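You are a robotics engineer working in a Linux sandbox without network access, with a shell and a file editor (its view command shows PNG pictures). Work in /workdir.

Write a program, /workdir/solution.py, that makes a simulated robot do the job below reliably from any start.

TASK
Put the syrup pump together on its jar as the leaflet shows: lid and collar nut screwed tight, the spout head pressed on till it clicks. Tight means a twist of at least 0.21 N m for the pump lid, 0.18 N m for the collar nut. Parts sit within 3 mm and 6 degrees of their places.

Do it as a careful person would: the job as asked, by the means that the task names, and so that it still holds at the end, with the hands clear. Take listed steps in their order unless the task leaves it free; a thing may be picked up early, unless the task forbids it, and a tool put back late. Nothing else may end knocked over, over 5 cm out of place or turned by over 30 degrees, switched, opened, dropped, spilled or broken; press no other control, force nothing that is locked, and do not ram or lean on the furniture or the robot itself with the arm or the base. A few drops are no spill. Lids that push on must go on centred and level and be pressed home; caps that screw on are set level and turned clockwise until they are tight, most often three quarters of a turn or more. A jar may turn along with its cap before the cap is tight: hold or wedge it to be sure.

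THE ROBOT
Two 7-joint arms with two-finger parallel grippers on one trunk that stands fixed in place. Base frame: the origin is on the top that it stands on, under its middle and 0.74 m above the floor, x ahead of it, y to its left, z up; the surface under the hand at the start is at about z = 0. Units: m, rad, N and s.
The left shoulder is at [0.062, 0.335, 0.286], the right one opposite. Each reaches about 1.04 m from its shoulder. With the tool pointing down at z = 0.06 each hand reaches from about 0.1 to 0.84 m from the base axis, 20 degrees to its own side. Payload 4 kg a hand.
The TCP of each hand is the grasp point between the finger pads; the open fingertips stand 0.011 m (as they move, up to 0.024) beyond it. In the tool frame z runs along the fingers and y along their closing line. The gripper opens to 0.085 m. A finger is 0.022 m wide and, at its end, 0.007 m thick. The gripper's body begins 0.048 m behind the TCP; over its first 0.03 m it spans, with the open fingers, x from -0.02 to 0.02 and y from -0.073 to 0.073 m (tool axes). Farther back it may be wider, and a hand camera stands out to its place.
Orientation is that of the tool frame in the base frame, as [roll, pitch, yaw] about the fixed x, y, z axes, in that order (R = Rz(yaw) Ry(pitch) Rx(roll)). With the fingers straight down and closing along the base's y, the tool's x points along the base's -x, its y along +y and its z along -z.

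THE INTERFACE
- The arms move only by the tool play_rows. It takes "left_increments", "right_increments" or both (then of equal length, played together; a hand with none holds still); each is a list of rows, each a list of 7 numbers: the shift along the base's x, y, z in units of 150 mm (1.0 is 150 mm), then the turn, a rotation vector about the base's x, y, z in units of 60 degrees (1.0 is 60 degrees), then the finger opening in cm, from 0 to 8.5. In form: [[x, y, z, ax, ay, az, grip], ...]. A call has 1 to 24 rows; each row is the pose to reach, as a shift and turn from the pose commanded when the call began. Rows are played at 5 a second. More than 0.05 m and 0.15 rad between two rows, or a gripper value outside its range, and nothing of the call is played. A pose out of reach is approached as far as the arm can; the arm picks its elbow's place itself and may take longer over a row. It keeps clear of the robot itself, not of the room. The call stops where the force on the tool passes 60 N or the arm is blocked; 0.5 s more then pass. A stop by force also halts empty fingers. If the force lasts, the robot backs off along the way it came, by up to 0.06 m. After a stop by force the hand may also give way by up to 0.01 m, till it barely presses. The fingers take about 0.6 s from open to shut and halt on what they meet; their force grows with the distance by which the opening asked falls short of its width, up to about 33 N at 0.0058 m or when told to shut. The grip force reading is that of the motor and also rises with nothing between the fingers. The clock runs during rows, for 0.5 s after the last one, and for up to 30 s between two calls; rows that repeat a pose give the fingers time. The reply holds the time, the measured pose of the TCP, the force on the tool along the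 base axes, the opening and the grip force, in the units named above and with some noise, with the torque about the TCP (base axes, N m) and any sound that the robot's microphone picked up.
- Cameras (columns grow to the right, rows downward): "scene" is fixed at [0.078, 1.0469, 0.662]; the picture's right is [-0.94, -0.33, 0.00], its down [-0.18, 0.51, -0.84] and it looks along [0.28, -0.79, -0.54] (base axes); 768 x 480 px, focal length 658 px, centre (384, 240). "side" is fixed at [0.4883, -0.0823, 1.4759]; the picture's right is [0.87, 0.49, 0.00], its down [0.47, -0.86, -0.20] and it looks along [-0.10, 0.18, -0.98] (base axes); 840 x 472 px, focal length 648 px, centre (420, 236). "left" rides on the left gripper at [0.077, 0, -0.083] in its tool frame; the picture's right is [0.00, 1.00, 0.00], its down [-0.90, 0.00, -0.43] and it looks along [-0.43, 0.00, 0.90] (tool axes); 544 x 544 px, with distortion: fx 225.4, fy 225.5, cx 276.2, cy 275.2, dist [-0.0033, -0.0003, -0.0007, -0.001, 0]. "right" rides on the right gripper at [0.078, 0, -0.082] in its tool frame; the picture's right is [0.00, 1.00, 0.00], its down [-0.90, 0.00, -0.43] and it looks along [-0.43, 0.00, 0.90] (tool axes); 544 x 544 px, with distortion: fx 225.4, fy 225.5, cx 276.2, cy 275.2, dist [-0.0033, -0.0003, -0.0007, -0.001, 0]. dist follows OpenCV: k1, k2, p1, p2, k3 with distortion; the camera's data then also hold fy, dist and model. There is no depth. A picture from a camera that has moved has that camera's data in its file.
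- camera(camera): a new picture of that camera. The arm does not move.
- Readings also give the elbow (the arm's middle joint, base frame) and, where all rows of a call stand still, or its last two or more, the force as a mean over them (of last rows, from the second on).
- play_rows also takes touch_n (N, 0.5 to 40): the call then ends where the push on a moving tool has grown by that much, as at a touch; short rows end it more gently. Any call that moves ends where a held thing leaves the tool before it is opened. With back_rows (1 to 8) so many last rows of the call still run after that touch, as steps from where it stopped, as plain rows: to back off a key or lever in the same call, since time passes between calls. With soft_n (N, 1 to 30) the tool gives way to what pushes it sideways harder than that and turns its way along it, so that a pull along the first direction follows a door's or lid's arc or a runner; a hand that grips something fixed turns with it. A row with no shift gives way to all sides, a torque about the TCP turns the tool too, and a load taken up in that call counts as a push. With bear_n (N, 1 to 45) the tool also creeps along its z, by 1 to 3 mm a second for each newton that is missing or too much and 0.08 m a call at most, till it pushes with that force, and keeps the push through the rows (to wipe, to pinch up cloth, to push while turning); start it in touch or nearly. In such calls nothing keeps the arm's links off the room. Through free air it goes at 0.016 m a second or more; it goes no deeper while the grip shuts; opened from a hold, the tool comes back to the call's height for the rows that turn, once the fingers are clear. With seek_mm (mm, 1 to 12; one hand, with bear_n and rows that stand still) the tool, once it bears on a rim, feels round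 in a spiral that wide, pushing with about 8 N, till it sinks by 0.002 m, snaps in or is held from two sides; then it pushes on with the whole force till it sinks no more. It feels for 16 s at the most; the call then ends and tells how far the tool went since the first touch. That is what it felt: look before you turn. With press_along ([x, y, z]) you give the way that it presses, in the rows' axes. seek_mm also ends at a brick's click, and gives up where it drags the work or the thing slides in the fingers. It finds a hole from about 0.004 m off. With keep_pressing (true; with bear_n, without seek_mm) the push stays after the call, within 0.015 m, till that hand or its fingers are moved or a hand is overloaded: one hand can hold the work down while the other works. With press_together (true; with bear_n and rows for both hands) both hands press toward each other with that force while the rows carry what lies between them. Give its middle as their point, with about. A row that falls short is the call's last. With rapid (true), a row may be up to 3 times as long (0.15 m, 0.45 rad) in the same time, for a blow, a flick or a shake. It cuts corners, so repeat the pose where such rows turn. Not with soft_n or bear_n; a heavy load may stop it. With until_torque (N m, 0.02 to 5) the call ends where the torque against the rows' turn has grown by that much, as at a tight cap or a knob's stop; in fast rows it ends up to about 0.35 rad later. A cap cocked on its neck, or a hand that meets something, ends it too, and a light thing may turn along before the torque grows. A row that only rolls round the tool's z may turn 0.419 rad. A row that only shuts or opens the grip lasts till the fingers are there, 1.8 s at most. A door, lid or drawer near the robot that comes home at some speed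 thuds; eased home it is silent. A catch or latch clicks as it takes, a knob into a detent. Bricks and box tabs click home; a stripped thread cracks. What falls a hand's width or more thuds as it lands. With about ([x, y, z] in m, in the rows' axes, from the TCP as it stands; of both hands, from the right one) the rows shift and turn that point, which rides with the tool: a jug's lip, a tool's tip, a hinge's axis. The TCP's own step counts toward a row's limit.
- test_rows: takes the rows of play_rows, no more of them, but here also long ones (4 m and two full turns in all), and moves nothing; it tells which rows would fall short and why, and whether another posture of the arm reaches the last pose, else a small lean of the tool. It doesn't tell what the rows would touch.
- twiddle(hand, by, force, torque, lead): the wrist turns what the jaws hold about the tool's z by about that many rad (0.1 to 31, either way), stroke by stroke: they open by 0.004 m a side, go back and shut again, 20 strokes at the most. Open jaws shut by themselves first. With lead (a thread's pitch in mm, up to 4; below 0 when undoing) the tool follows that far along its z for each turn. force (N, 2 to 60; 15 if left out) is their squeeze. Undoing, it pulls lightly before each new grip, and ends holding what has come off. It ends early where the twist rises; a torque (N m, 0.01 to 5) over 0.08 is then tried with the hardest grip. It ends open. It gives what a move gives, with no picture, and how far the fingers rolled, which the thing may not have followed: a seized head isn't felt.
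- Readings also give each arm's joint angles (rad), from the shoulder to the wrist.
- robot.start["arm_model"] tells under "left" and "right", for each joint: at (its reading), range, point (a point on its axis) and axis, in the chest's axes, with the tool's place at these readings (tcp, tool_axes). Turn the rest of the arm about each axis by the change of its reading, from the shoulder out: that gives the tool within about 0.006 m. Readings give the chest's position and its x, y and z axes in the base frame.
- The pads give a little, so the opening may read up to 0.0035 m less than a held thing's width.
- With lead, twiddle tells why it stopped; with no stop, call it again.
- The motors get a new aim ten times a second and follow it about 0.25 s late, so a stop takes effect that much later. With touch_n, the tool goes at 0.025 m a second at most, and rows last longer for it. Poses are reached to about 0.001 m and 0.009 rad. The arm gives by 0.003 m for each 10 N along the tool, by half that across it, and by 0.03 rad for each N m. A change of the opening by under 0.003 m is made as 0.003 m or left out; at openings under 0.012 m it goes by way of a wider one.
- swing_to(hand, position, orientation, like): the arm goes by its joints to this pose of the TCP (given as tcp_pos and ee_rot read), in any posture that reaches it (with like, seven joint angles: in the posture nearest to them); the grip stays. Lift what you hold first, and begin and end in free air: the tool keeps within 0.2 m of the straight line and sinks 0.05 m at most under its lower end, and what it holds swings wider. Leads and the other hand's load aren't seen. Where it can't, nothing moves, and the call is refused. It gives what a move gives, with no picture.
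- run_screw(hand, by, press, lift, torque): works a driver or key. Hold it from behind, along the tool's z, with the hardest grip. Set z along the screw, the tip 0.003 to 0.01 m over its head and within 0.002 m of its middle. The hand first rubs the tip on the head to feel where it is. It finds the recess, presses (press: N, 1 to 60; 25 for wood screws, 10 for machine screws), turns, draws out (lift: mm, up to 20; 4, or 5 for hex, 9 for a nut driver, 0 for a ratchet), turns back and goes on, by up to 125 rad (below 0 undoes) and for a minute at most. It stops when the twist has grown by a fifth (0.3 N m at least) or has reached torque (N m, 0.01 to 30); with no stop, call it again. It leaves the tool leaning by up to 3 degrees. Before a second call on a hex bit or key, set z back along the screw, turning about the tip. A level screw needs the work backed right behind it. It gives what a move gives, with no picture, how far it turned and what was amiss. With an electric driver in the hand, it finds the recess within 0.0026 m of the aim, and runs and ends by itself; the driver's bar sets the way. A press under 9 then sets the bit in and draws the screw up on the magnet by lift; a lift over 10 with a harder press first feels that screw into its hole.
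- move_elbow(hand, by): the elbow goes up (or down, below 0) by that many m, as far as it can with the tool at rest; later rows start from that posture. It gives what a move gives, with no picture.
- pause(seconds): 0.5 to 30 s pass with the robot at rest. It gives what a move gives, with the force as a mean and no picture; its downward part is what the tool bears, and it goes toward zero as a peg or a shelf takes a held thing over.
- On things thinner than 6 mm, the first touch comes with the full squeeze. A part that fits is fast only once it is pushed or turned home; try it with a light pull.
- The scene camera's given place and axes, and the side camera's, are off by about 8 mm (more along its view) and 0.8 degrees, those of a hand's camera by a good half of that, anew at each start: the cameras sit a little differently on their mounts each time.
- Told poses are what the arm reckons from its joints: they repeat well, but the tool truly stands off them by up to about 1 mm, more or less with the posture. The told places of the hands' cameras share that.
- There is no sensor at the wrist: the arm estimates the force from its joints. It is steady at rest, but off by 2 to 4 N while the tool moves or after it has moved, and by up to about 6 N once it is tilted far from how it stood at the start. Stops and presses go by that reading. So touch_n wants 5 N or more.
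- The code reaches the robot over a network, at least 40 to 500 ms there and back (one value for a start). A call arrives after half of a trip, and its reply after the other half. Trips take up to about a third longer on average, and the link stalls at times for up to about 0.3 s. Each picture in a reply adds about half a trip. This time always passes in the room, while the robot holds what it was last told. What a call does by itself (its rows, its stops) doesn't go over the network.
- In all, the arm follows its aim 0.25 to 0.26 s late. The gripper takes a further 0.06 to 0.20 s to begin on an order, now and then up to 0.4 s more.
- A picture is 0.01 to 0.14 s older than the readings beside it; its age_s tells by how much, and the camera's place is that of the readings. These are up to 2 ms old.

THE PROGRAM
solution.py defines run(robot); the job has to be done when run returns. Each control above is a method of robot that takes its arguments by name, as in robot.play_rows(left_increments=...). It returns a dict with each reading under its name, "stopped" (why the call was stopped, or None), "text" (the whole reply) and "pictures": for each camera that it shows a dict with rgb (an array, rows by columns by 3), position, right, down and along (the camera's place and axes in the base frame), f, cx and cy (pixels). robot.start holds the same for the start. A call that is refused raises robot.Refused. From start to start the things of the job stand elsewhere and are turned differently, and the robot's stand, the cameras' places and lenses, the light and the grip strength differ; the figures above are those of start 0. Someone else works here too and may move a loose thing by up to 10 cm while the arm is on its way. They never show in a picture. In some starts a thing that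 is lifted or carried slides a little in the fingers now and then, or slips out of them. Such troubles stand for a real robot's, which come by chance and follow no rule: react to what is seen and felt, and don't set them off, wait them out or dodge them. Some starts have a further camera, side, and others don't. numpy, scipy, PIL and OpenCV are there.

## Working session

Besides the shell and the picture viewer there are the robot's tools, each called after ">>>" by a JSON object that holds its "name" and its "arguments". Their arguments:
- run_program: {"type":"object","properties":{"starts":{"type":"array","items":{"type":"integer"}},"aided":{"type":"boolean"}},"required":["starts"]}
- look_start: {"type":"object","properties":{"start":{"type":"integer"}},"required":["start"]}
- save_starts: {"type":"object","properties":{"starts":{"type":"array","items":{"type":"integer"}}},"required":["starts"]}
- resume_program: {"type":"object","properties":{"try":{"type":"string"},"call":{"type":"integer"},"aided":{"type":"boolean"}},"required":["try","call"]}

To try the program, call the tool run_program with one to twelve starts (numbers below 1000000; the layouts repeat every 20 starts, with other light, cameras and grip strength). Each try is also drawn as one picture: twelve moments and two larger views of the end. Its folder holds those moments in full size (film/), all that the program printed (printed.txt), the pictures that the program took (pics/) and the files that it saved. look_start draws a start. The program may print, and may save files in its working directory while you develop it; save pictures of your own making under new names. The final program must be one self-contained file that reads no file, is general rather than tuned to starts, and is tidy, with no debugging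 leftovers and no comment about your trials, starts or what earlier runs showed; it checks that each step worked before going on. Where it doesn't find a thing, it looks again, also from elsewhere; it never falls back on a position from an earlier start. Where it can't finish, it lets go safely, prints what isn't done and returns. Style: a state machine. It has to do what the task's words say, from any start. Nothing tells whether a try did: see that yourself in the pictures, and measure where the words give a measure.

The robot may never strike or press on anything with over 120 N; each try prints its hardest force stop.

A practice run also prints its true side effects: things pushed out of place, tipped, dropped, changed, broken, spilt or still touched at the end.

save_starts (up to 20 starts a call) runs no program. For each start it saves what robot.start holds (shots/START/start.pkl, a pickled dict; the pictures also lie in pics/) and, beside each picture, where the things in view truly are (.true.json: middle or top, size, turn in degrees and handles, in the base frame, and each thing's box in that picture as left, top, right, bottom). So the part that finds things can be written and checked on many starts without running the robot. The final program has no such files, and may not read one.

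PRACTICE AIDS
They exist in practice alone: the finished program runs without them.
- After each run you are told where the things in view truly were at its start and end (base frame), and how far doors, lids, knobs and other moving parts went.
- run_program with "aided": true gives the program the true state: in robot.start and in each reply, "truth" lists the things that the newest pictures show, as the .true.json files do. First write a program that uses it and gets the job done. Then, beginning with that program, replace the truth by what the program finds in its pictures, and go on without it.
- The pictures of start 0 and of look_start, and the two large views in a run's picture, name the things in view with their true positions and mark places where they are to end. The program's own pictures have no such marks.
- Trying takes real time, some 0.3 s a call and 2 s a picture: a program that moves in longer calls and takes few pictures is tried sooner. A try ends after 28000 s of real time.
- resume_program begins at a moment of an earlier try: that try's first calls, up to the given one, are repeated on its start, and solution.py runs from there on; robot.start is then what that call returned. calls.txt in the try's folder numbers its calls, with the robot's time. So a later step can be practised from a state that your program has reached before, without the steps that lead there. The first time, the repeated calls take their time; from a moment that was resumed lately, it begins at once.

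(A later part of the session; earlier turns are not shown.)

View /workdir/view/s.png

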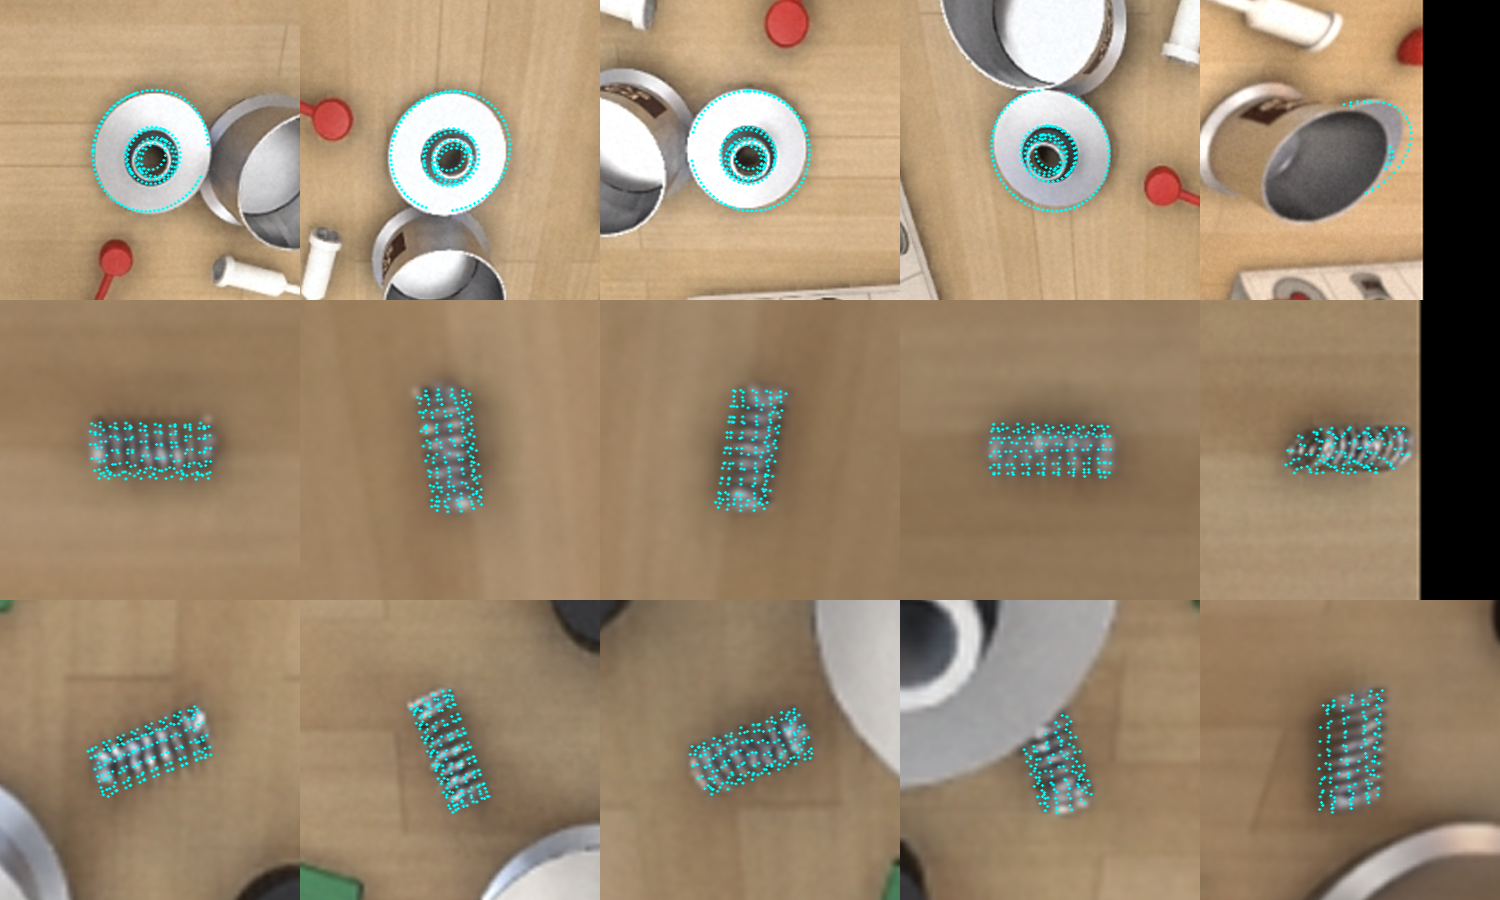

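```bash
cd /workdir && wc -l src/*.py && cat src/10_geometry.py src/15_shapes.py src/20_parts.py
```

```text
   141 src/10_geometry.py
   149 src/15_shapes.py
   189 src/20_parts.py
   217 src/30_arm.py
   264 src/40_planner.py
   180 src/50_vision.py
   180 src/60_finding.py
   146 src/65_eyes.py
   178 src/70_holds.py
   464 src/80_job.py
  2108 total
import warnings
from collections import Counter, namedtuple
from functools import partial
from itertools import chain, islice

import cv2
import numpy as np
from scipy import ndimage
from scipy.spatial.transform import Rotation

warnings.filterwarnings("ignore", "Gimbal lock")

# ----------------------------------------------------------------------------
# Geometry: a pose is a 4 x 4 matrix; lengths are in metres, angles in radians
# ----------------------------------------------------------------------------

UP = np.array([0.0, 0.0, 1.0])
DEGREE = np.pi / 180
inverse = np.linalg.inv


class Setback(Exception):
    """A step did not work out; the state machine takes a fresh look and tries again."""


def score_of(item):
    """The score or cost that leads a tuple."""
    return item[0]


def length(v):
    return np.linalg.norm(v, axis=-1)


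def unit(v):
    v = np.asarray(v, float)
    return v / np.maximum(length(v), 1e-12)[..., None]


def wrap(angle):
    return (angle + np.pi) % (2 * np.pi) - np.pi


def heading(angle):
    return np.stack([np.cos(angle), np.sin(angle), np.zeros_like(angle, float)], axis=-1)


def pose_of(position=(0, 0, 0), axes=np.eye(3)):
    pose = np.eye(4)
    pose[:3, :3], pose[:3, 3] = axes, position
    return pose


def shift(x=0.0, y=0.0, z=0.0):
    return pose_of((x, y, z))


def turn(x=0.0, y=0.0, z=0.0):
    return pose_of(axes=Rotation.from_rotvec((x, y, z)).as_matrix())


def pose_along(position, axis):
    """A pose whose z is the given axis and whose y is level."""
    z = unit(axis)
    y = unit(np.cross(UP, z)) if abs(z[2]) < 0.999999 else np.array([0.0, 1.0, 0.0])
    return pose_of(position, np.column_stack([np.cross(y, z), y, z]))


def yaw_of(pose):
    return np.arctan2(pose[1, 0], pose[0, 0])


def lean_of(pose):
    return np.arccos(np.clip(pose[2, 2], -1, 1))


def transform(pose, points):
    return np.asarray(points) @ pose[:3, :3].T + pose[:3, 3]


def transform_all(poses, points):
    """The points as each pose of a stack places them."""
    return points @ np.swapaxes(poses[:, :3, :3], 1, 2) + poses[:, None, :3, 3]


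def gap(start, end):
    """The shift and the rotation vector that lead from one pose (or stack of poses) to another."""
    rotation = end[..., :3, :3] @ np.swapaxes(start[..., :3, :3], -1, -2)
    return end[..., :3, 3] - start[..., :3, 3], Rotation.from_matrix(rotation).as_rotvec()


def moved(pose, offset, rotation=(0, 0, 0)):
    return pose_of(pose[:3, 3] + offset, Rotation.from_rotvec(rotation).as_matrix() @ pose[:3, :3])


def between(start, end, count):
    """Evenly spaced poses after start, up to and with end."""
    offset, rotation = gap(start, end)
    share = np.arange(1, count + 1)[:, None] / count
    poses = np.tile(np.eye(4), (count, 1, 1))
    poses[:, :3, 3] = start[:3, 3] + share * offset
    poses[:, :3, :3] = Rotation.from_rotvec(share * rotation).as_matrix() @ start[:3, :3]
    return poses


POINT_DOWN = turn(y=np.pi)


class Cylinder:
    """A cylinder, solid unless it has a bore, that stands on the origin of a pose, along its z."""

    def __init__(self, pose, radius, low, high, bore=-np.inf):
        self.pose, self.into = pose, inverse(pose)
        self.radius, self.low, self.high, self.bore = radius, low, high, bore

    def hull(self):
        around = self.radius * heading(np.arange(16) * np.pi / 8)
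        return transform(self.pose, np.vstack([around + UP * self.low, around + UP * self.high]))

    def distance(self, points):
        local = transform(self.into, points)
        radius = np.hypot(local[..., 0], local[..., 1])
        radial = np.maximum(radius - self.radius, self.bore - radius)
        axial = np.maximum(self.low - local[..., 2], local[..., 2] - self.high)
        outside = np.hypot(np.maximum(radial, 0), np.maximum(axial, 0))
        return outside + np.minimum(np.maximum(radial, axial), 0)


class Box:
    """A solid box between two corners, in the axes of a pose."""

    def __init__(self, pose, low, high):
        self.pose, self.into, self.low, self.high = pose, inverse(pose), np.array(low), np.array(high)

    def hull(self):
        return transform(self.pose, np.where(list(np.ndindex(2, 2, 2)), self.high, self.low))

    def distance(self, points):
        local = transform(self.into, points)
        beyond = np.maximum(self.low - local, local - self.high)
        return length(np.maximum(beyond, 0)) + np.minimum(beyond.max(axis=-1), 0)


# ----------------------------------------------------------------------------
# Shapes as a camera sees them. edges(eye, spacing) gives points and tangents on the lines that
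# may show, and hides(points, eye) tells which points lie behind the shape. skin holds points on
# its surface, hulls convex bodies that cover it, and solids the same for keeping clear of it.
# ----------------------------------------------------------------------------

def circle(radius, height, count):
    out = heading((np.arange(count) + 0.5) * 2 * np.pi / count)
    return out * radius + UP * height, np.cross(UP, out)


def line(start, end, spacing):
    count = int(np.clip(length(end - start) / spacing, 1, 40))
    share = (np.arange(count)[:, None] + 0.5) / count
    return start + share * (end - start), np.tile(unit(end - start), (count, 1))


def joined(pieces):
    return [np.concatenate(item) for item in zip(*pieces)]


SPHERE = np.vstack([circle(np.sin(angle), np.cos(angle), 8)[0] for angle in np.arange(5) * np.pi / 4])


class Lathe:
    """A turned body; its outline's (radius, height) corners, in mm, run up the outside and down the bore."""

    def __init__(self, outline, pose=np.eye(4)):
        self.outline, self.pose, self.into = outline, pose, inverse(pose)
        self.corners = np.array(outline, float) / 1000
        self.runs = np.roll(self.corners, -1, axis=0) - self.corners
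        drums = [(max(r, r + dr), z, z + dz) for (r, z), (dr, dz) in zip(self.corners, self.runs) if dz > 0]
        middles = self.corners + self.runs / 2
        areas = np.cumsum(middles[:, 0] * length(self.runs))
        spots = np.interp((np.arange(60) + 0.5) / 60, np.r_[0, areas / areas[-1]], np.arange(len(areas) + 1))
        radius, height = (self.corners[spots.astype(int)] + self.runs[spots.astype(int)] * (spots % 1)[:, None]).T
        self.skin = transform(pose, heading(2.4 * np.arange(60)) * radius[:, None] + UP * height[:, None])
        self.solids = [Cylinder(pose, *drum) for drum in drums]
        self.hulls = [solid.hull() for solid in self.solids]

    def edges(self, eye, spacing):
        eye = transform(self.into, eye)
        pieces = [circle(r, z, int(np.clip(2 * np.pi * r / spacing, 8, 100))) for r, z in self.corners if r > 0]
        for (r, z), (dr, dz) in zip(self.corners, self.runs):
            graze = (r + dr / dz * (eye[2] - z)) / (length(eye[:2]) + 1e-9) if dz > spacing / 2 else 1
            if abs(graze) < 1:
                for out in heading(np.arctan2(eye[1], eye[0]) + np.arccos(graze) * np.array([-1, 1])):
                    pieces.append(line(out * r + UP * z, out * (r + dr) + UP * (z + dz), spacing))
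        points, tangents = joined(pieces)
        return transform(self.pose, points), tangents @ self.pose[:3, :3].T

    def hides(self, points, eye):
        points = transform(self.into, points)
        rays = unit(transform(self.into, eye) - points)
        rise = np.where(np.abs(rays[:, 2:]) < 1e-4, 1e-4, rays[:, 2:])
        (r, z), (dr, dz) = self.corners.T, self.runs.T
        first, more = (z - points[:, 2:]) / rise, dz / rise
        flat, lean, away = [np.sum(a[:, :2] * b[:, :2], axis=1)[:, None]
                            for a, b in ((rays, rays), (rays, points), (points, points))]
        a = flat * more ** 2 - dr ** 2 + 1e-18
        b = (lean + flat * first) * more - r * dr
        discriminant = b ** 2 - a * (away + 2 * lean * first + flat * first ** 2 - r ** 2)
        share = (np.sqrt(np.abs(discriminant)) * np.array([-1, 1])[:, None, None] - b) / a
        return ((discriminant > 0) & (share > 0) & (share < 1) & (first + share * more > 0.0003)).any(axis=(0, 2))


class Globe:
    """A mirror ball that rests on the origin: beside its rim it shows the line where it mirrors the horizon."""

    def __init__(self, radius):
        self.radius = radius / 1000
        self.centre = UP * self.radius
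        self.skin = self.centre + 0.45 * self.radius * np.vstack([np.eye(3), -np.eye(3)])
        self.hulls = [self.centre + self.radius * SPHERE]
        self.solids = [Cylinder(np.eye(4), self.radius, 0, 2 * self.radius)]

    def edges(self, eye, spacing):
        towards = unit(eye - self.centre)
        around, onward = circle(1, 0, int(np.clip(2 * np.pi * self.radius / spacing, 12, 60)))
        axes = pose_along(self.centre, towards)[:3, :3]
        normals = unit(towards + around)
        return joined([(self.centre + self.radius * around @ axes.T, onward @ axes.T),
                       (self.centre + self.radius * normals, unit(np.cross(np.cross(normals, onward), normals)))])

    def hides(self, points, eye):
        rays, towards = unit(eye - points), self.centre - points
        return (np.sum(rays * towards, axis=1) > 0) & (length(np.cross(rays, towards)) < 0.97 * self.radius)


class Wire:
    """A round wire or tube of a radius, along a course of points; both in mm."""

    def __init__(self, course, radius):
        self.course, self.radius = np.array(course, float) / 1000, radius / 1000
        self.marks = np.r_[0, np.cumsum(length(np.diff(self.course, axis=0)))]
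        self.core, self.skin = self.sample(1.5 * self.radius)[0], self.sample(self.marks[-1] / 40)[0]
        self.hulls = [(self.skin[:, None] + self.radius * np.vstack([np.eye(3), -np.eye(3)])).reshape(-1, 3)]
        self.solids = [Cylinder(pose_along(start, run), self.radius, 0, length(run))
                       for start, run in zip(self.course, np.diff(self.course, axis=0))]

    def sample(self, spacing):
        marks = np.arange(spacing / 2, self.marks[-1], spacing)
        points = np.column_stack([np.interp(marks, self.marks, axis) for axis in self.course.T])
        return points, unit(np.diff(self.course, axis=0))[np.searchsorted(self.marks, marks) - 1]

    def edges(self, eye, spacing):
        points, tangents = self.sample(max(spacing, self.marks[-1] / 150))
        aside = self.radius * unit(np.cross(tangents, eye - points))
        return np.vstack([points + aside, points - aside]), np.vstack([tangents, tangents])

    def hides(self, points, eye):
        rays = unit(eye - points)
        ahead = rays @ self.core.T - np.sum(rays * points, axis=1)[:, None]
        apart = np.sum(self.core ** 2, axis=1) - 2 * points @ self.core.T + np.sum(points ** 2, axis=1)[:, None]
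        return ((ahead > self.radius) & (apart - ahead ** 2 < (0.95 * self.radius) ** 2)).any(axis=1)


class Lines:
    """Straight edges, as pairs of ends in mm; they hide nothing."""

    def __init__(self, ends):
        self.ends = np.array(ends, float) / 1000
        self.skin = self.ends.reshape(-1, 3)
        self.hulls, self.solids = [self.skin], []

    def edges(self, eye, spacing):
        return joined([line(start, end, spacing) for start, end in self.ends])

    def hides(self, points, eye):
        return np.zeros(len(points), bool)


class Panel(Lines):
    """A flat rectangle, given by its corners in turn."""

    def __init__(self, corners):
        super().__init__(list(zip(corners, corners[1:] + corners[:1])))
        self.origin, self.sides = self.ends[0, 0], self.ends[:2, 1] - self.ends[:2, 0]
        self.skin = self.origin + (np.array(list(np.ndindex(9, 7))) + 0.5) / (9, 7) @ self.sides
        axes = np.vstack([self.sides, unit(np.cross(*self.sides))])
        self.into = inverse(axes)
        self.solids = [Box(pose_of(self.origin, unit(axes).T), (0, 0, -0.008), (*length(self.sides), 0))]

    def hides(self, points, eye):
        points, eye = (points - self.origin) @ self.into, (eye - self.origin) @ self.into
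        crossing = points[:, :2] + (eye[:2] - points[:, :2]) * points[:, 2:] / (points[:, 2:] - eye[2] + 1e-12)
        return (points[:, 2] * np.sign(eye[2]) < -0.001) & (np.abs(crossing - 0.5) < 0.5).all(axis=1)


# ----------------------------------------------------------------------------
# The things of the job. A thing's frame has its origin in the middle of its foot, z up as it is built in.
# Dimensions in this table are in mm and degrees.
# ----------------------------------------------------------------------------

class Thing:
    """Something to find and keep clear of.

    Its first shape is its main body, which has the colour and is twice size wide. rests are the ways in
    which it can lie, as roll and pitch, the most upright first, and leans the pitches at which it may lean on something. clarity is
    the share of its edges and colour that a picture can show: polished steel mirrors the top and shows little.
    """

    def __init__(self, name, colour, size, shapes, rests=((0, 0),), leans=(), solids=(), clarity=0.72):
        self.name, self.colour, self.size, self.shapes, self.clarity = name, colour, size / 1000, shapes, clarity
        self.rests = [turn(y=pitch * DEGREE) @ turn(x=roll * DEGREE) for roll, pitch in rests]
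        self.leans = [turn(y=pitch * DEGREE) for pitch in leans]
        self.solids = solids or [solid for shape in shapes for solid in shape.solids]
        self.hulls = [hull for shape in shapes for hull in shape.hulls]
        self.corners, self.cloud = np.vstack(self.hulls), np.vstack([shape.skin for shape in shapes])
        coloured = [shapes[0], *[shape for shape in shapes[1:] if isinstance(shape, Wire)]]
        self.skin = np.vstack([shape.skin for shape in coloured])
        self.body = np.vstack([hull for shape in coloured for hull in shape.hulls])
        self.round = all(isinstance(shape, (Lathe, Globe)) for shape in shapes)
        self.centre = shapes[0].skin.mean(axis=0) * (UP if self.round else 1)
        self.height, self.reach = self.corners[:, 2].max(), length(self.corners - self.centre).max()

    def resting(self, attitude, spot):
        """The pose in which it rests in that attitude, with its centre over the spot."""
        lowest = transform(attitude, self.corners)[:, 2].min()
        return pose_of(spot - transform(attitude, self.centre) * (1, 1, 0) - UP * lowest) @ attitude

    def stays(self, pose):
        """Whether it keeps that attitude on the top when let go."""
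        return any(length((rest - pose)[2, 2 * self.round:3]) < 0.005 for rest in self.rests)


class Grip:
    """A place to pinch: so wide, at that height on the z of a frame in the part, and so far aside from it."""

    def __init__(self, width, height, aside=0, frame=np.eye(4)):
        self.width, self.aside, self.frame = width / 1000, aside / 1000, frame @ shift(z=height / 1000)


class Part(Thing):
    """A part of the pump.

    grips are the places to pinch it on its axis, the best first; odd_grips serve only to turn it over.
    From a lean of topple it still drops back onto its foot. The heights of its foot over the top are:
    release, the highest at which to let go; landing, where it comes to rest; seat, when it is home.
    turns is how often it goes round on its thread from landing to seat.
    """

    def __init__(self, *looks, grips, release, seat, landing=None, turns=0, odd_grips=(), topple=20, **more):
        super().__init__(*looks, **more)
        self.grips, self.odd_grips = [Grip(*grip) for grip in grips], [Grip(*grip) for grip in odd_grips]
        self.release, self.seat, self.landing = release / 1000, seat / 1000, (landing or seat) / 1000
        self.thread, self.topple = 2 * np.pi * turns, topple * DEGREE


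def spring_course():
    turns = np.linspace(0, 9, 217)
    return heading(2 * np.pi * turns) * 9.2 + UP * np.interp(turns, (0, 1, 8, 9), (1.1, 2.4, 42.6, 43.9))[:, None]


def peg(x, radius, top, bore=0):
    return Lathe([(radius, 8), (radius, top), (bore, top), (bore, 8)], shift(x / 1000))


def on_sheet(x, up):
    """A point of the leaflet's sloping sheet, which faces -y."""
    return x, up * np.cos(60 * DEGREE) - 96, up * np.sin(60 * DEGREE) + 1


JAR = Thing("syrup jar", "grey", 54,
            [Lathe([(0, 0), (65, 0), (66, 12), (54, 18), (54, 115), (52.5, 115), (52.5, 8), (0, 8)])])
RACK = Thing("drain rack", "green", 35,
             [*[Panel([(-110, -35, z), (110, -35, z), (110, 35, z), (-110, 35, z)]) for z in (8, 0)],
              peg(85, 12, 54, 6), peg(25, 15, 20, 11.5), peg(-30, 7, 22), peg(-85, 9, 20, 5)])
RACK_SOCKET = shift(0.025, 0, 0.008)
LEAFLET = Thing("leaflet", "white", 100,
                [Panel([on_sheet(-210, 0), on_sheet(210, 0), on_sheet(210, 305), on_sheet(-210, 305)]),
                 Lines([(on_sheet(x, 9), on_sheet(x, 272)) for x in (-101.5, 0, 101.5)]
                       + [(on_sheet(-203, up), on_sheet(203, up)) for up in (96.5, 184.5, 272)])], clarity=0.5)
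LEAFLET.solids.append(Box(np.eye(4), (-0.21, 0.045, 0), (0.21, 0.1, 0.24)))

LID = Part("pump lid", "grey", 58,
           [Lathe([(57, 0), (58, 13.3), (25.8, 13.3), (25.8, 27.3), (18.1, 27.3), (18.1, 43.3),
                   (15.2, 43.3), (15.2, 11), (55, 11), (55, 0)])],
           rests=[(0, 0), (0, 143), (0, 180)], leans=(12, 30, 55, 80, 115), clarity=0.82,
           grips=[(51.6, 21), (36.2, 36)], odd_grips=[(2.5, height, aside) for height in (4, 0) for aside in (56.2, -56.2)],
           topple=60, release=113, landing=111, seat=105, turns=1.5)
LID.solids[:1] = Cylinder(np.eye(4), 0.0575, 0, 0.011, bore=0.055), Cylinder(np.eye(4), 0.058, 0.011, 0.0133)
BARREL = Part("pump barrel", "white", 15,
              [Lathe([(5, 0), (5, 53.3), (14.1, 63.7), (14.1, 130.3), (18.1, 130.3), (18.1, 139),
                      (12.2, 139), (11, 136), (11, 68), (3, 68), (3, 0)])],
              rests=[(0, 85), (0, 180)], grips=[(28.2, 112), (28.2, 96), (28.2, 80)], release=72, seat=18)
BALL = Part("valve ball", "grey", 6, [Globe(7)], clarity=0.52, grips=[(14, 7)], release=163, seat=84)
SPRING = Part("pump spring", "grey", 10, [Wire(spring_course(), 0.9)], solids=[Cylinder(np.eye(4), 0.0101, 0, 0.045)],
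              rests=[(0, 0), (0, 90)], clarity=0.56, grips=[(20.2, 36), (20.2, 26)], release=146, seat=86)
PLUNGER = Part("pump plunger", "black", 9,
               [Lathe([(0, 0), (10.3, 0), (10.3, 15.5), (0, 15.5)]), Lathe([(5, 15.5), (5, 89), (3.4, 92.3), (0, 92.3), (0, 15.5)])],
               rests=[(0, 0), (0, 93)], clarity=0.37, grips=[(10, 78), (10, 60)], release=135, seat=131)
BUSH = Part("guide bush", "blue", 15,
            [Lathe([(10.3, 0), (10.3, 8.1), (16.9, 8.1), (16.9, 11.3), (8.9, 11.3), (8.9, 25), (5.4, 25.3), (5.4, 0)])],
            rests=[(0, 0), (0, 51), (0, 120), (0, 180)], grips=[(17.8, 19), (33.8, 9.7), (20.6, 1.5)], release=151, seat=149)
NUT = Part("collar nut", "black", 25, [Lathe([(25.3, 0), (25.3, 27.3), (9.9, 27.3), (9.9, 23.4), (20.5, 23.4), (20.5, 0)])],
           rests=[(0, 0), (0, 90), (0, 180)], grips=[(50.6, 22), (50.6, 12), (50.6, 25.5)],
           release=147, landing=145.2, seat=136.3, turns=3)
RING = Part("portion ring", "yellow", 12, [Lathe([(11.8, 0), (11.8, 16.2), (5.4, 16.2), (5.4, 0)])],
            rests=[(0, 0), (0, 90)], grips=[(23.6, 8)], release=200, seat=174)
SPOUT = Part("spout head", "red", 19,
             [Lathe([(16.5, 0), (18.9, 2.2), (18.9, 21.8), (16, 26.3), (0, 26.3), (0, 13), (5, 13), (5, 0)]),
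              Wire([(19, 0, 17.2), (71, 0, 16.8), (78.6, 0, 8)], 4.9)],
             rests=[(0, 0), (90, 10), (-90, 10), (180, 0)], grips=[(37.8, 15)],
             odd_grips=[(9.8, along, 0, shift(z=0.017) @ turn(y=np.pi / 2)) for along in (36, 48)],
             topple=30, release=221, landing=219, seat=210)

STEPS = [LID, BARREL, BALL, SPRING, PLUNGER, BUSH, NUT, RING, SPOUT]
DRIVEN, IN_BORE = (LID, NUT, SPOUT), (BALL, SPRING)
THINGS = [JAR, LEAFLET, LID, RACK, NUT, BARREL, SPOUT, BUSH, RING, PLUNGER, SPRING, BALL]


class World:
    """Where things are thought to be. stacked holds the parts on the jar, each with its pose on it."""

    FAR = 0.14

    def __init__(self, arms):
        self.poses, self.stacked = {}, {}
        self.posts = [Cylinder(pose_of(arm.base), 0.05, 0, 0.30) for arm in arms] + [
            Cylinder(np.eye(4), 0.055, 0, 0.1), Box(np.eye(4), (-0.1, -0.04, 0.07), (0.085, 0.04, 0.115)),
            Cylinder(shift(z=0.1) @ turn(y=-15 * DEGREE), 0.03, 0, 1.0)]
        self.top = None
        self.walls = [(np.array([1, 0, 0]), 0.6), (np.array([0, -1, 0]), 0.45)]

    def put(self, thing, pose):
        self.poses[thing] = pose
        if thing is JAR:
            self.poses.update({part: pose @ place for part, place in self.stacked.items()})

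    def take(self, thing):
        self.poses.pop(thing, None)
        self.stacked.pop(thing, None)

    def stack(self, part, place):
        self.stacked[part] = place
        self.put(JAR, self.poses[JAR])

    def pump(self):
        """The jar with the turned parts that show on it, as one thing."""
        shapes = [Lathe(shape.outline, place) for part, place in self.stacked.items()
                  for shape in part.shapes if isinstance(shape, Lathe)]
        return Thing(JAR.name, JAR.colour, 1000 * JAR.size, JAR.shapes + shapes)

    def others(self, thing):
        """The things that may stand in front of it, with their poses."""
        own = [thing, *self.stacked] if thing is JAR else [thing]
        return [(other, pose) for other, pose in self.poses.items() if other not in own]

    def place_wall(self):
        """The room's wall runs along that long edge of the top which the leaflet stands nearer to."""
        across = np.eye(3)[np.argmin(self.top[1] - self.top[0])]
        normal = across * np.sign((self.poses[LEAFLET][:2, 3] - self.top.mean(axis=0)) @ across[:2])
        self.walls = [(normal, (self.top @ normal[:2]).max() - 0.01)]

    def has_room_for(self, thing, pose):
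        """Whether the thing can be there: on the top, and for a part not inside the jar or the leaflet."""
        centre = transform(pose, thing.centre)[:2]
        if (centre < self.top[0]).any() or (centre > self.top[1]).any():
            return False
        return thing not in STEPS or all(
            solid.distance(transform(inverse(self.poses[big]) @ pose, thing.cloud)).min() > -0.003
            for big in (JAR, LEAFLET) if big in self.poses for solid in big.solids)

    def distance(self, points, skip=(), top=True):
        """How far each point is from the nearest thing, up to FAR."""
        flat = points.reshape(-1, 3)
        room = np.min([*[post.distance(flat) for post in self.posts],
                       *[limit - flat @ normal for normal, limit in self.walls]], axis=0)
        room = np.minimum(room, np.minimum(flat[:, 2], self.FAR) if top else self.FAR)
        for thing, pose in self.poses.items():
            near = np.flatnonzero(length(flat - transform(pose, thing.centre)) < thing.reach + np.maximum(room, 0))
            if thing not in skip and len(near):
                local = transform(inverse(pose), flat[near])
                room[near] = np.min([room[near], *[solid.distance(local) for solid in thing.solids]], axis=0)
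        return room.reshape(points.shape[:-1])
```

```bash
cd /workdir && ls src; cat src/00* 2>/dev/null; cat src/50_vision.py
```

```text
10_geometry.py
15_shapes.py
20_parts.py
30_arm.py
40_planner.py
50_vision.py
60_finding.py
65_eyes.py
70_holds.py
80_job.py


# ----------------------------------------------------------------------------
# Vision: pictures of the hand cameras, and fitting the shapes' edges to them
# ----------------------------------------------------------------------------

SAMPLE_PIXELS = 2.5

# Each colour as ranges of blue against red, of green and of lightness, all counted from the wood of the top.
COLOURS = {"grey": [(0.1, 0.8), (-0.23, 0.14), (-9, 9)], "white": [(0.1, 0.8), (-0.23, 0.14), (-0.35, 9)],
           "black": [(-0.2, 0.8), (-0.23, 0.14), (-9, -0.3)], "blue": [(0.65, 9), (-0.4, 0.1), (-9, 9)],
           "green": [(0.2, 1.2), (0.17, 9), (-9, 9)], "yellow": [(-9, -0.1), (0.08, 9), (-9, 9)],
           "red": [(-9, -0.1), (-9, -0.17), (-9, 9)], "wood": [(-0.35, 0.28), (-0.2, 0.2), (-9, 9)]}

# Straight edges on one side of the open gripper, in the tool frame (mm); they show where the camera sits.
GRIPPER_EDGES = np.array([
    [(-11.15, 42.83, 4.72), (-11.11, 42.78, -24.91)], [(6.44, 41.85, 8.24), (-4.94, 42.76, 10.28)],
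    [(10.73, 47.81, 7.09), (10.69, 42.67, 6.99)], [(7.03, 56.0, -8.29), (7.12, 56.0, -21.68)],
    [(16.9, 29.47, -50.05), (16.95, 20.81, -60.17)], [(17.2, 37.85, -58.52), (17.28, 28.26, -69.77)],
    [(9.99, 14.89, -49.3), (10.13, 8.21, -49.37)], [(9.98, 6.66, -49.63), (10.05, 0.97, -51.19)],
    [(12.64, 73.04, -44.02), (12.74, 71.23, -57.38)], [(-12.07, 61.77, -44.81), (-12.01, 59.25, -63.78)],
    [(6.89, 66.18, -33.71), (6.99, 61.11, -31.96)]])


def gripper_hulls(opening):
    """Convex bodies, in the tool frame, that cover the gripper as its own camera sees it."""
    half, tip = 500 * opening, 1000 * tip_depth(opening)
    pad = [(11, y, z) for y in (half, half + 7) for z in (tip - 3, tip - 38)] + [(7, half, tip), (7, half + 7, tip)]
    finger = [(7, y, z) for y in (half + 3, half + 14) for z in (tip - 6, tip - 50)]
    links = [(17, half + 1, tip - 43), (17, half + 9, tip - 39), (13, half + 27, tip - 45), (13, half + 32, tip - 50),
             (13, 72, -90), (17, 6.5, -77), (-17, 6.5, -77)]
    palm = [(10, 0, -49), (10, 17, -49), (18, 22, -60), (30, 30, -85), (30, 0, -85)]
    return [np.vstack([body, np.multiply(body, (-1, 1, 1))]) * (1, side, 1) / 1000
            for body in (pad, finger, links, palm) for side in (1, -1)]


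def camera_pose(picture):
    axes = np.column_stack([picture[axis] for axis in ("right", "down", "along")])
    return pose_of(picture["position"], Rotation.from_matrix(axes).as_matrix())


class View:
    """A picture with its camera's pose and lens, and a mask of where the robot is not in the way."""

    def __init__(self, picture, pose):
        self.pose, self.eye = pose, pose[:3, 3]
        self.focal = np.array([picture["f"], picture.get("fy", picture["f"])])
        self.centre = np.array([picture["cx"], picture["cy"]])
        self.distortion = picture.get("dist", [0] * 5)
        self.tones = cv2.GaussianBlur(np.asarray(picture["rgb"], np.float32), (0, 0), 0.6)
        self.free = np.pad(np.ones(np.subtract(self.tones.shape[:2], 6), np.uint8), 3)
        self.wood, self.maps = np.zeros(3), {}

    def shades(self):
        """For each pixel how blue against red, how green and how light it is."""
        return np.log(self.tones + 8) @ np.array([(-1, -0.5, 1 / 3), (0, 1, 1 / 3), (1, -0.5, 1 / 3)], np.float32)

    def tint(self, colour):
        """For each pixel how far it has that colour, from 0 to 1."""
        if colour not in self.maps:
            low, high = np.transpose(COLOURS[colour])
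            shades = self.shades() - self.wood
            self.maps[colour] = np.clip(np.minimum(shades - low, high - shades) / (0.18, 0.1, 0.35), 0, 1).prod(axis=2).astype(np.float32)
        return self.maps[colour]

    def grain(self, blur):
        """For each pixel the way that edges run there, as a vector of twice their angle; it is short where they are faint."""
        if blur not in self.maps:
            across, down = (cv2.Scharr(self.tones, cv2.CV_32F, *order, scale=1 / 32) for order in ((1, 0), (0, 1)))
            tensor = np.stack([across ** 2 - down ** 2, 2 * across * down, across ** 2 + down ** 2], axis=2).sum(axis=3)
            tensor = cv2.GaussianBlur(tensor, (0, 0), blur)
            self.maps[blur] = (tensor[..., :2] / (tensor[..., 2:] + 80 / blur)).astype(np.float16)
        return self.maps[blur]

    def block(self, mask, hulls):
        """Clear the mask where the convex bodies show."""
        for hull in hulls:
            if np.any((hull - self.eye) @ self.pose[:3, 2] > 0.01):
                corners = cv2.convexHull(np.clip(self.project(hull), -2e4, 2e4).round().astype(np.int32))
                cv2.fillConvexPoly(mask, corners, 0)
                cv2.polylines(mask, [corners], True, 0, 2)
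        return mask

    def project(self, points):
        local = (points - self.eye) @ self.pose[:3, :3]
        x, y = np.moveaxis(local[..., :2] / np.maximum(local[..., 2:], 0.003), -1, 0)
        k1, k2, p1, p2, k3 = self.distortion
        r2 = x * x + y * y
        near = r2 < 5
        swell = 1 + near * (r2 * (k1 + r2 * (k2 + r2 * k3)) + 2 * p1 * y + 2 * p2 * x)
        return np.stack([x * swell + near * p2 * r2, y * swell + near * p1 * r2], axis=-1) * self.focal + self.centre

    def edges(self, shapes, pose, screens=()):
        """The shapes' edge points in sight: in the room, in the picture, and their normals in the picture."""
        eye = transform(inverse(pose), self.eye)
        spacing = SAMPLE_PIXELS * length(eye - shapes[0].skin.mean(axis=0)) / self.focal[0]
        points, tangents = joined([shape.edges(eye, spacing) for shape in shapes])
        for shape in shapes:
            seen = ~shape.hides(points, eye)
            points, tangents = points[seen], tangents[seen]
        points, tangents = transform(pose, points), tangents @ pose[:3, :3].T
        pixels = self.project(points)
        along = unit(self.project(points + 1e-4 * tangents) - pixels)
        seen = self.sees(points, screens)
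        return points[seen], pixels[seen], along[seen, ::-1] * (1, -1)

    def sees(self, points, screens=()):
        """Which points are in the picture and hidden neither by the robot nor by the screens: (thing, pose) pairs."""
        seen = (look_up(self.free, self.project(points)) > 0) & ((points - self.eye) @ self.pose[:3, 2] > 0.01)
        rays = unit(points - self.eye)
        for thing, pose in screens:
            near = np.flatnonzero(seen & (length(np.cross(rays, transform(pose, thing.centre) - self.eye)) < thing.reach))
            for shape in thing.shapes if len(near) else ():
                seen[near] &= ~shape.hides(transform(inverse(pose), points[near]), transform(inverse(pose), self.eye))
        return seen

    def nearest_edges(self, pixels, normals, reach):
        """How far along each normal the picture has its likeliest edge, and how much that edge counts."""
        offsets = np.arange(-2 * reach - 2, 2 * reach + 3) / 2
        across = np.array([-1, 0, 1])[:, None, None] * normals[:, ::-1] * (1, -1)
        spots = ((pixels + across)[:, :, None] + offsets[:, None] * normals[:, None]).astype(np.float32)
        strips = cv2.remap(self.tones, spots.reshape(-1, len(offsets), 2), None, cv2.INTER_CUBIC).reshape(3, len(pixels), -1, 3)
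        profile = strips.mean(axis=0)
        slope = length(profile[:, 2:] - profile[:, :-2])
        askew = length(strips[2] - strips[0])[:, 2:-2] / 2
        before, here, after = slope[:, :-2], slope[:, 1:-1], slope[:, 2:]
        worth = (here >= before) * (here > after) * here ** 2 / (here ** 2 + (2 * askew) ** 2 + 10 ** 2)
        best = np.arange(len(pixels)), np.argmax(worth * np.sqrt(here) * np.exp(-(offsets[2:-2] / reach) ** 2), axis=1)
        peak = (after - before)[best] / np.maximum(2 * here - before - after, 1e-6)[best] / 4
        return offsets[2:-2][best[1]] + np.clip(peak, -0.25, 0.25), worth[best]

    def sensitivity(self, points, normals):
        """Pixels that edge points move along their normals for each metre along the base axes."""
        return np.sum((self.project(points + 1e-5 * np.eye(3)[:, None]) - self.project(points)) * normals, axis=2).T / 1e-5


def look_up(image, pixels):
    columns, rows = np.moveaxis(np.clip(np.rint(pixels), 0, np.subtract(image.shape[1::-1], 1)).astype(int), -1, 0)
    return image[rows, columns]


def freedom(shifts=(), turns=()):
    """The ways in which a fit may change a pose, each as long as it is likely: rows of shift and rotation vector."""
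    return np.array([[*item, 0, 0, 0] for item in shifts] + [[0, 0, 0, *item] for item in turns])


def fit(shapes, pose, views, ways, pivot=None, screens=(), reaches=(4, 3, 2, 2)):
    """Move the shapes till their edges lie on the pictures'; gives the pose and the share of edges that match."""
    pivot = transform(pose, shapes[0].skin.mean(axis=0)) if pivot is None else pivot
    amounts, now, match = np.zeros(len(ways)), pose, 0.0
    for reach in reaches:
        pieces = []
        for view in views:
            points, pixels, normals = view.edges(shapes, now, screens)
            if len(points):
                pull = view.sensitivity(points, normals)
                pieces.append((np.hstack([pull, np.cross(points - pivot, pull)]) @ ways.T, *view.nearest_edges(pixels, normals, reach)))
        if not pieces:
            return pose, 0.0
        slopes, offsets, worth = joined(pieces)
        step = np.zeros(len(ways))
        for tolerance in reach * np.array([0.6, 0.4, 0.3, 0.25, 0.25]):
            weights = worth / (1 + ((offsets - slopes @ step) / tolerance) ** 2) ** 2
            step = np.linalg.solve((slopes.T * weights) @ slopes + np.eye(len(ways)), slopes.T @ (weights * offsets) - amounts)
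        amounts += step
        offset, rotation = np.split(amounts @ ways, 2)
        now = pose_of(pivot + offset) @ turn(*rotation) @ pose_of(-pivot) @ pose
        match = np.sum(worth * np.exp(-((offsets - slopes @ step) / 0.8) ** 2)) / (len(worth) + 10)
    return now, match


def find_mount(pictures, told):
    """Where the camera truly sits on the tool, from pictures of the open gripper; and how well they match."""
    views = [View(picture, told) for picture in pictures]
    shapes = [Lines(np.vstack([GRIPPER_EDGES, GRIPPER_EDGES * (1, -1, 1)]))]
    ways, pivot = freedom(0.005 * np.eye(3), 0.008 * np.eye(3)), told[:3, 3]
    guesses = [fit(shapes, pose_of(0.007 * np.subtract(offset, 1)), views[:2], ways, pivot, reaches=(20, 14, 9, 5, 3))
               for offset in np.ndindex(3, 3, 3)]
    pose, match = fit(shapes, max(guesses, key=lambda item: item[1])[0], views, ways, pivot, reaches=(3, 2, 2))
    return inverse(pose) @ told, match
```

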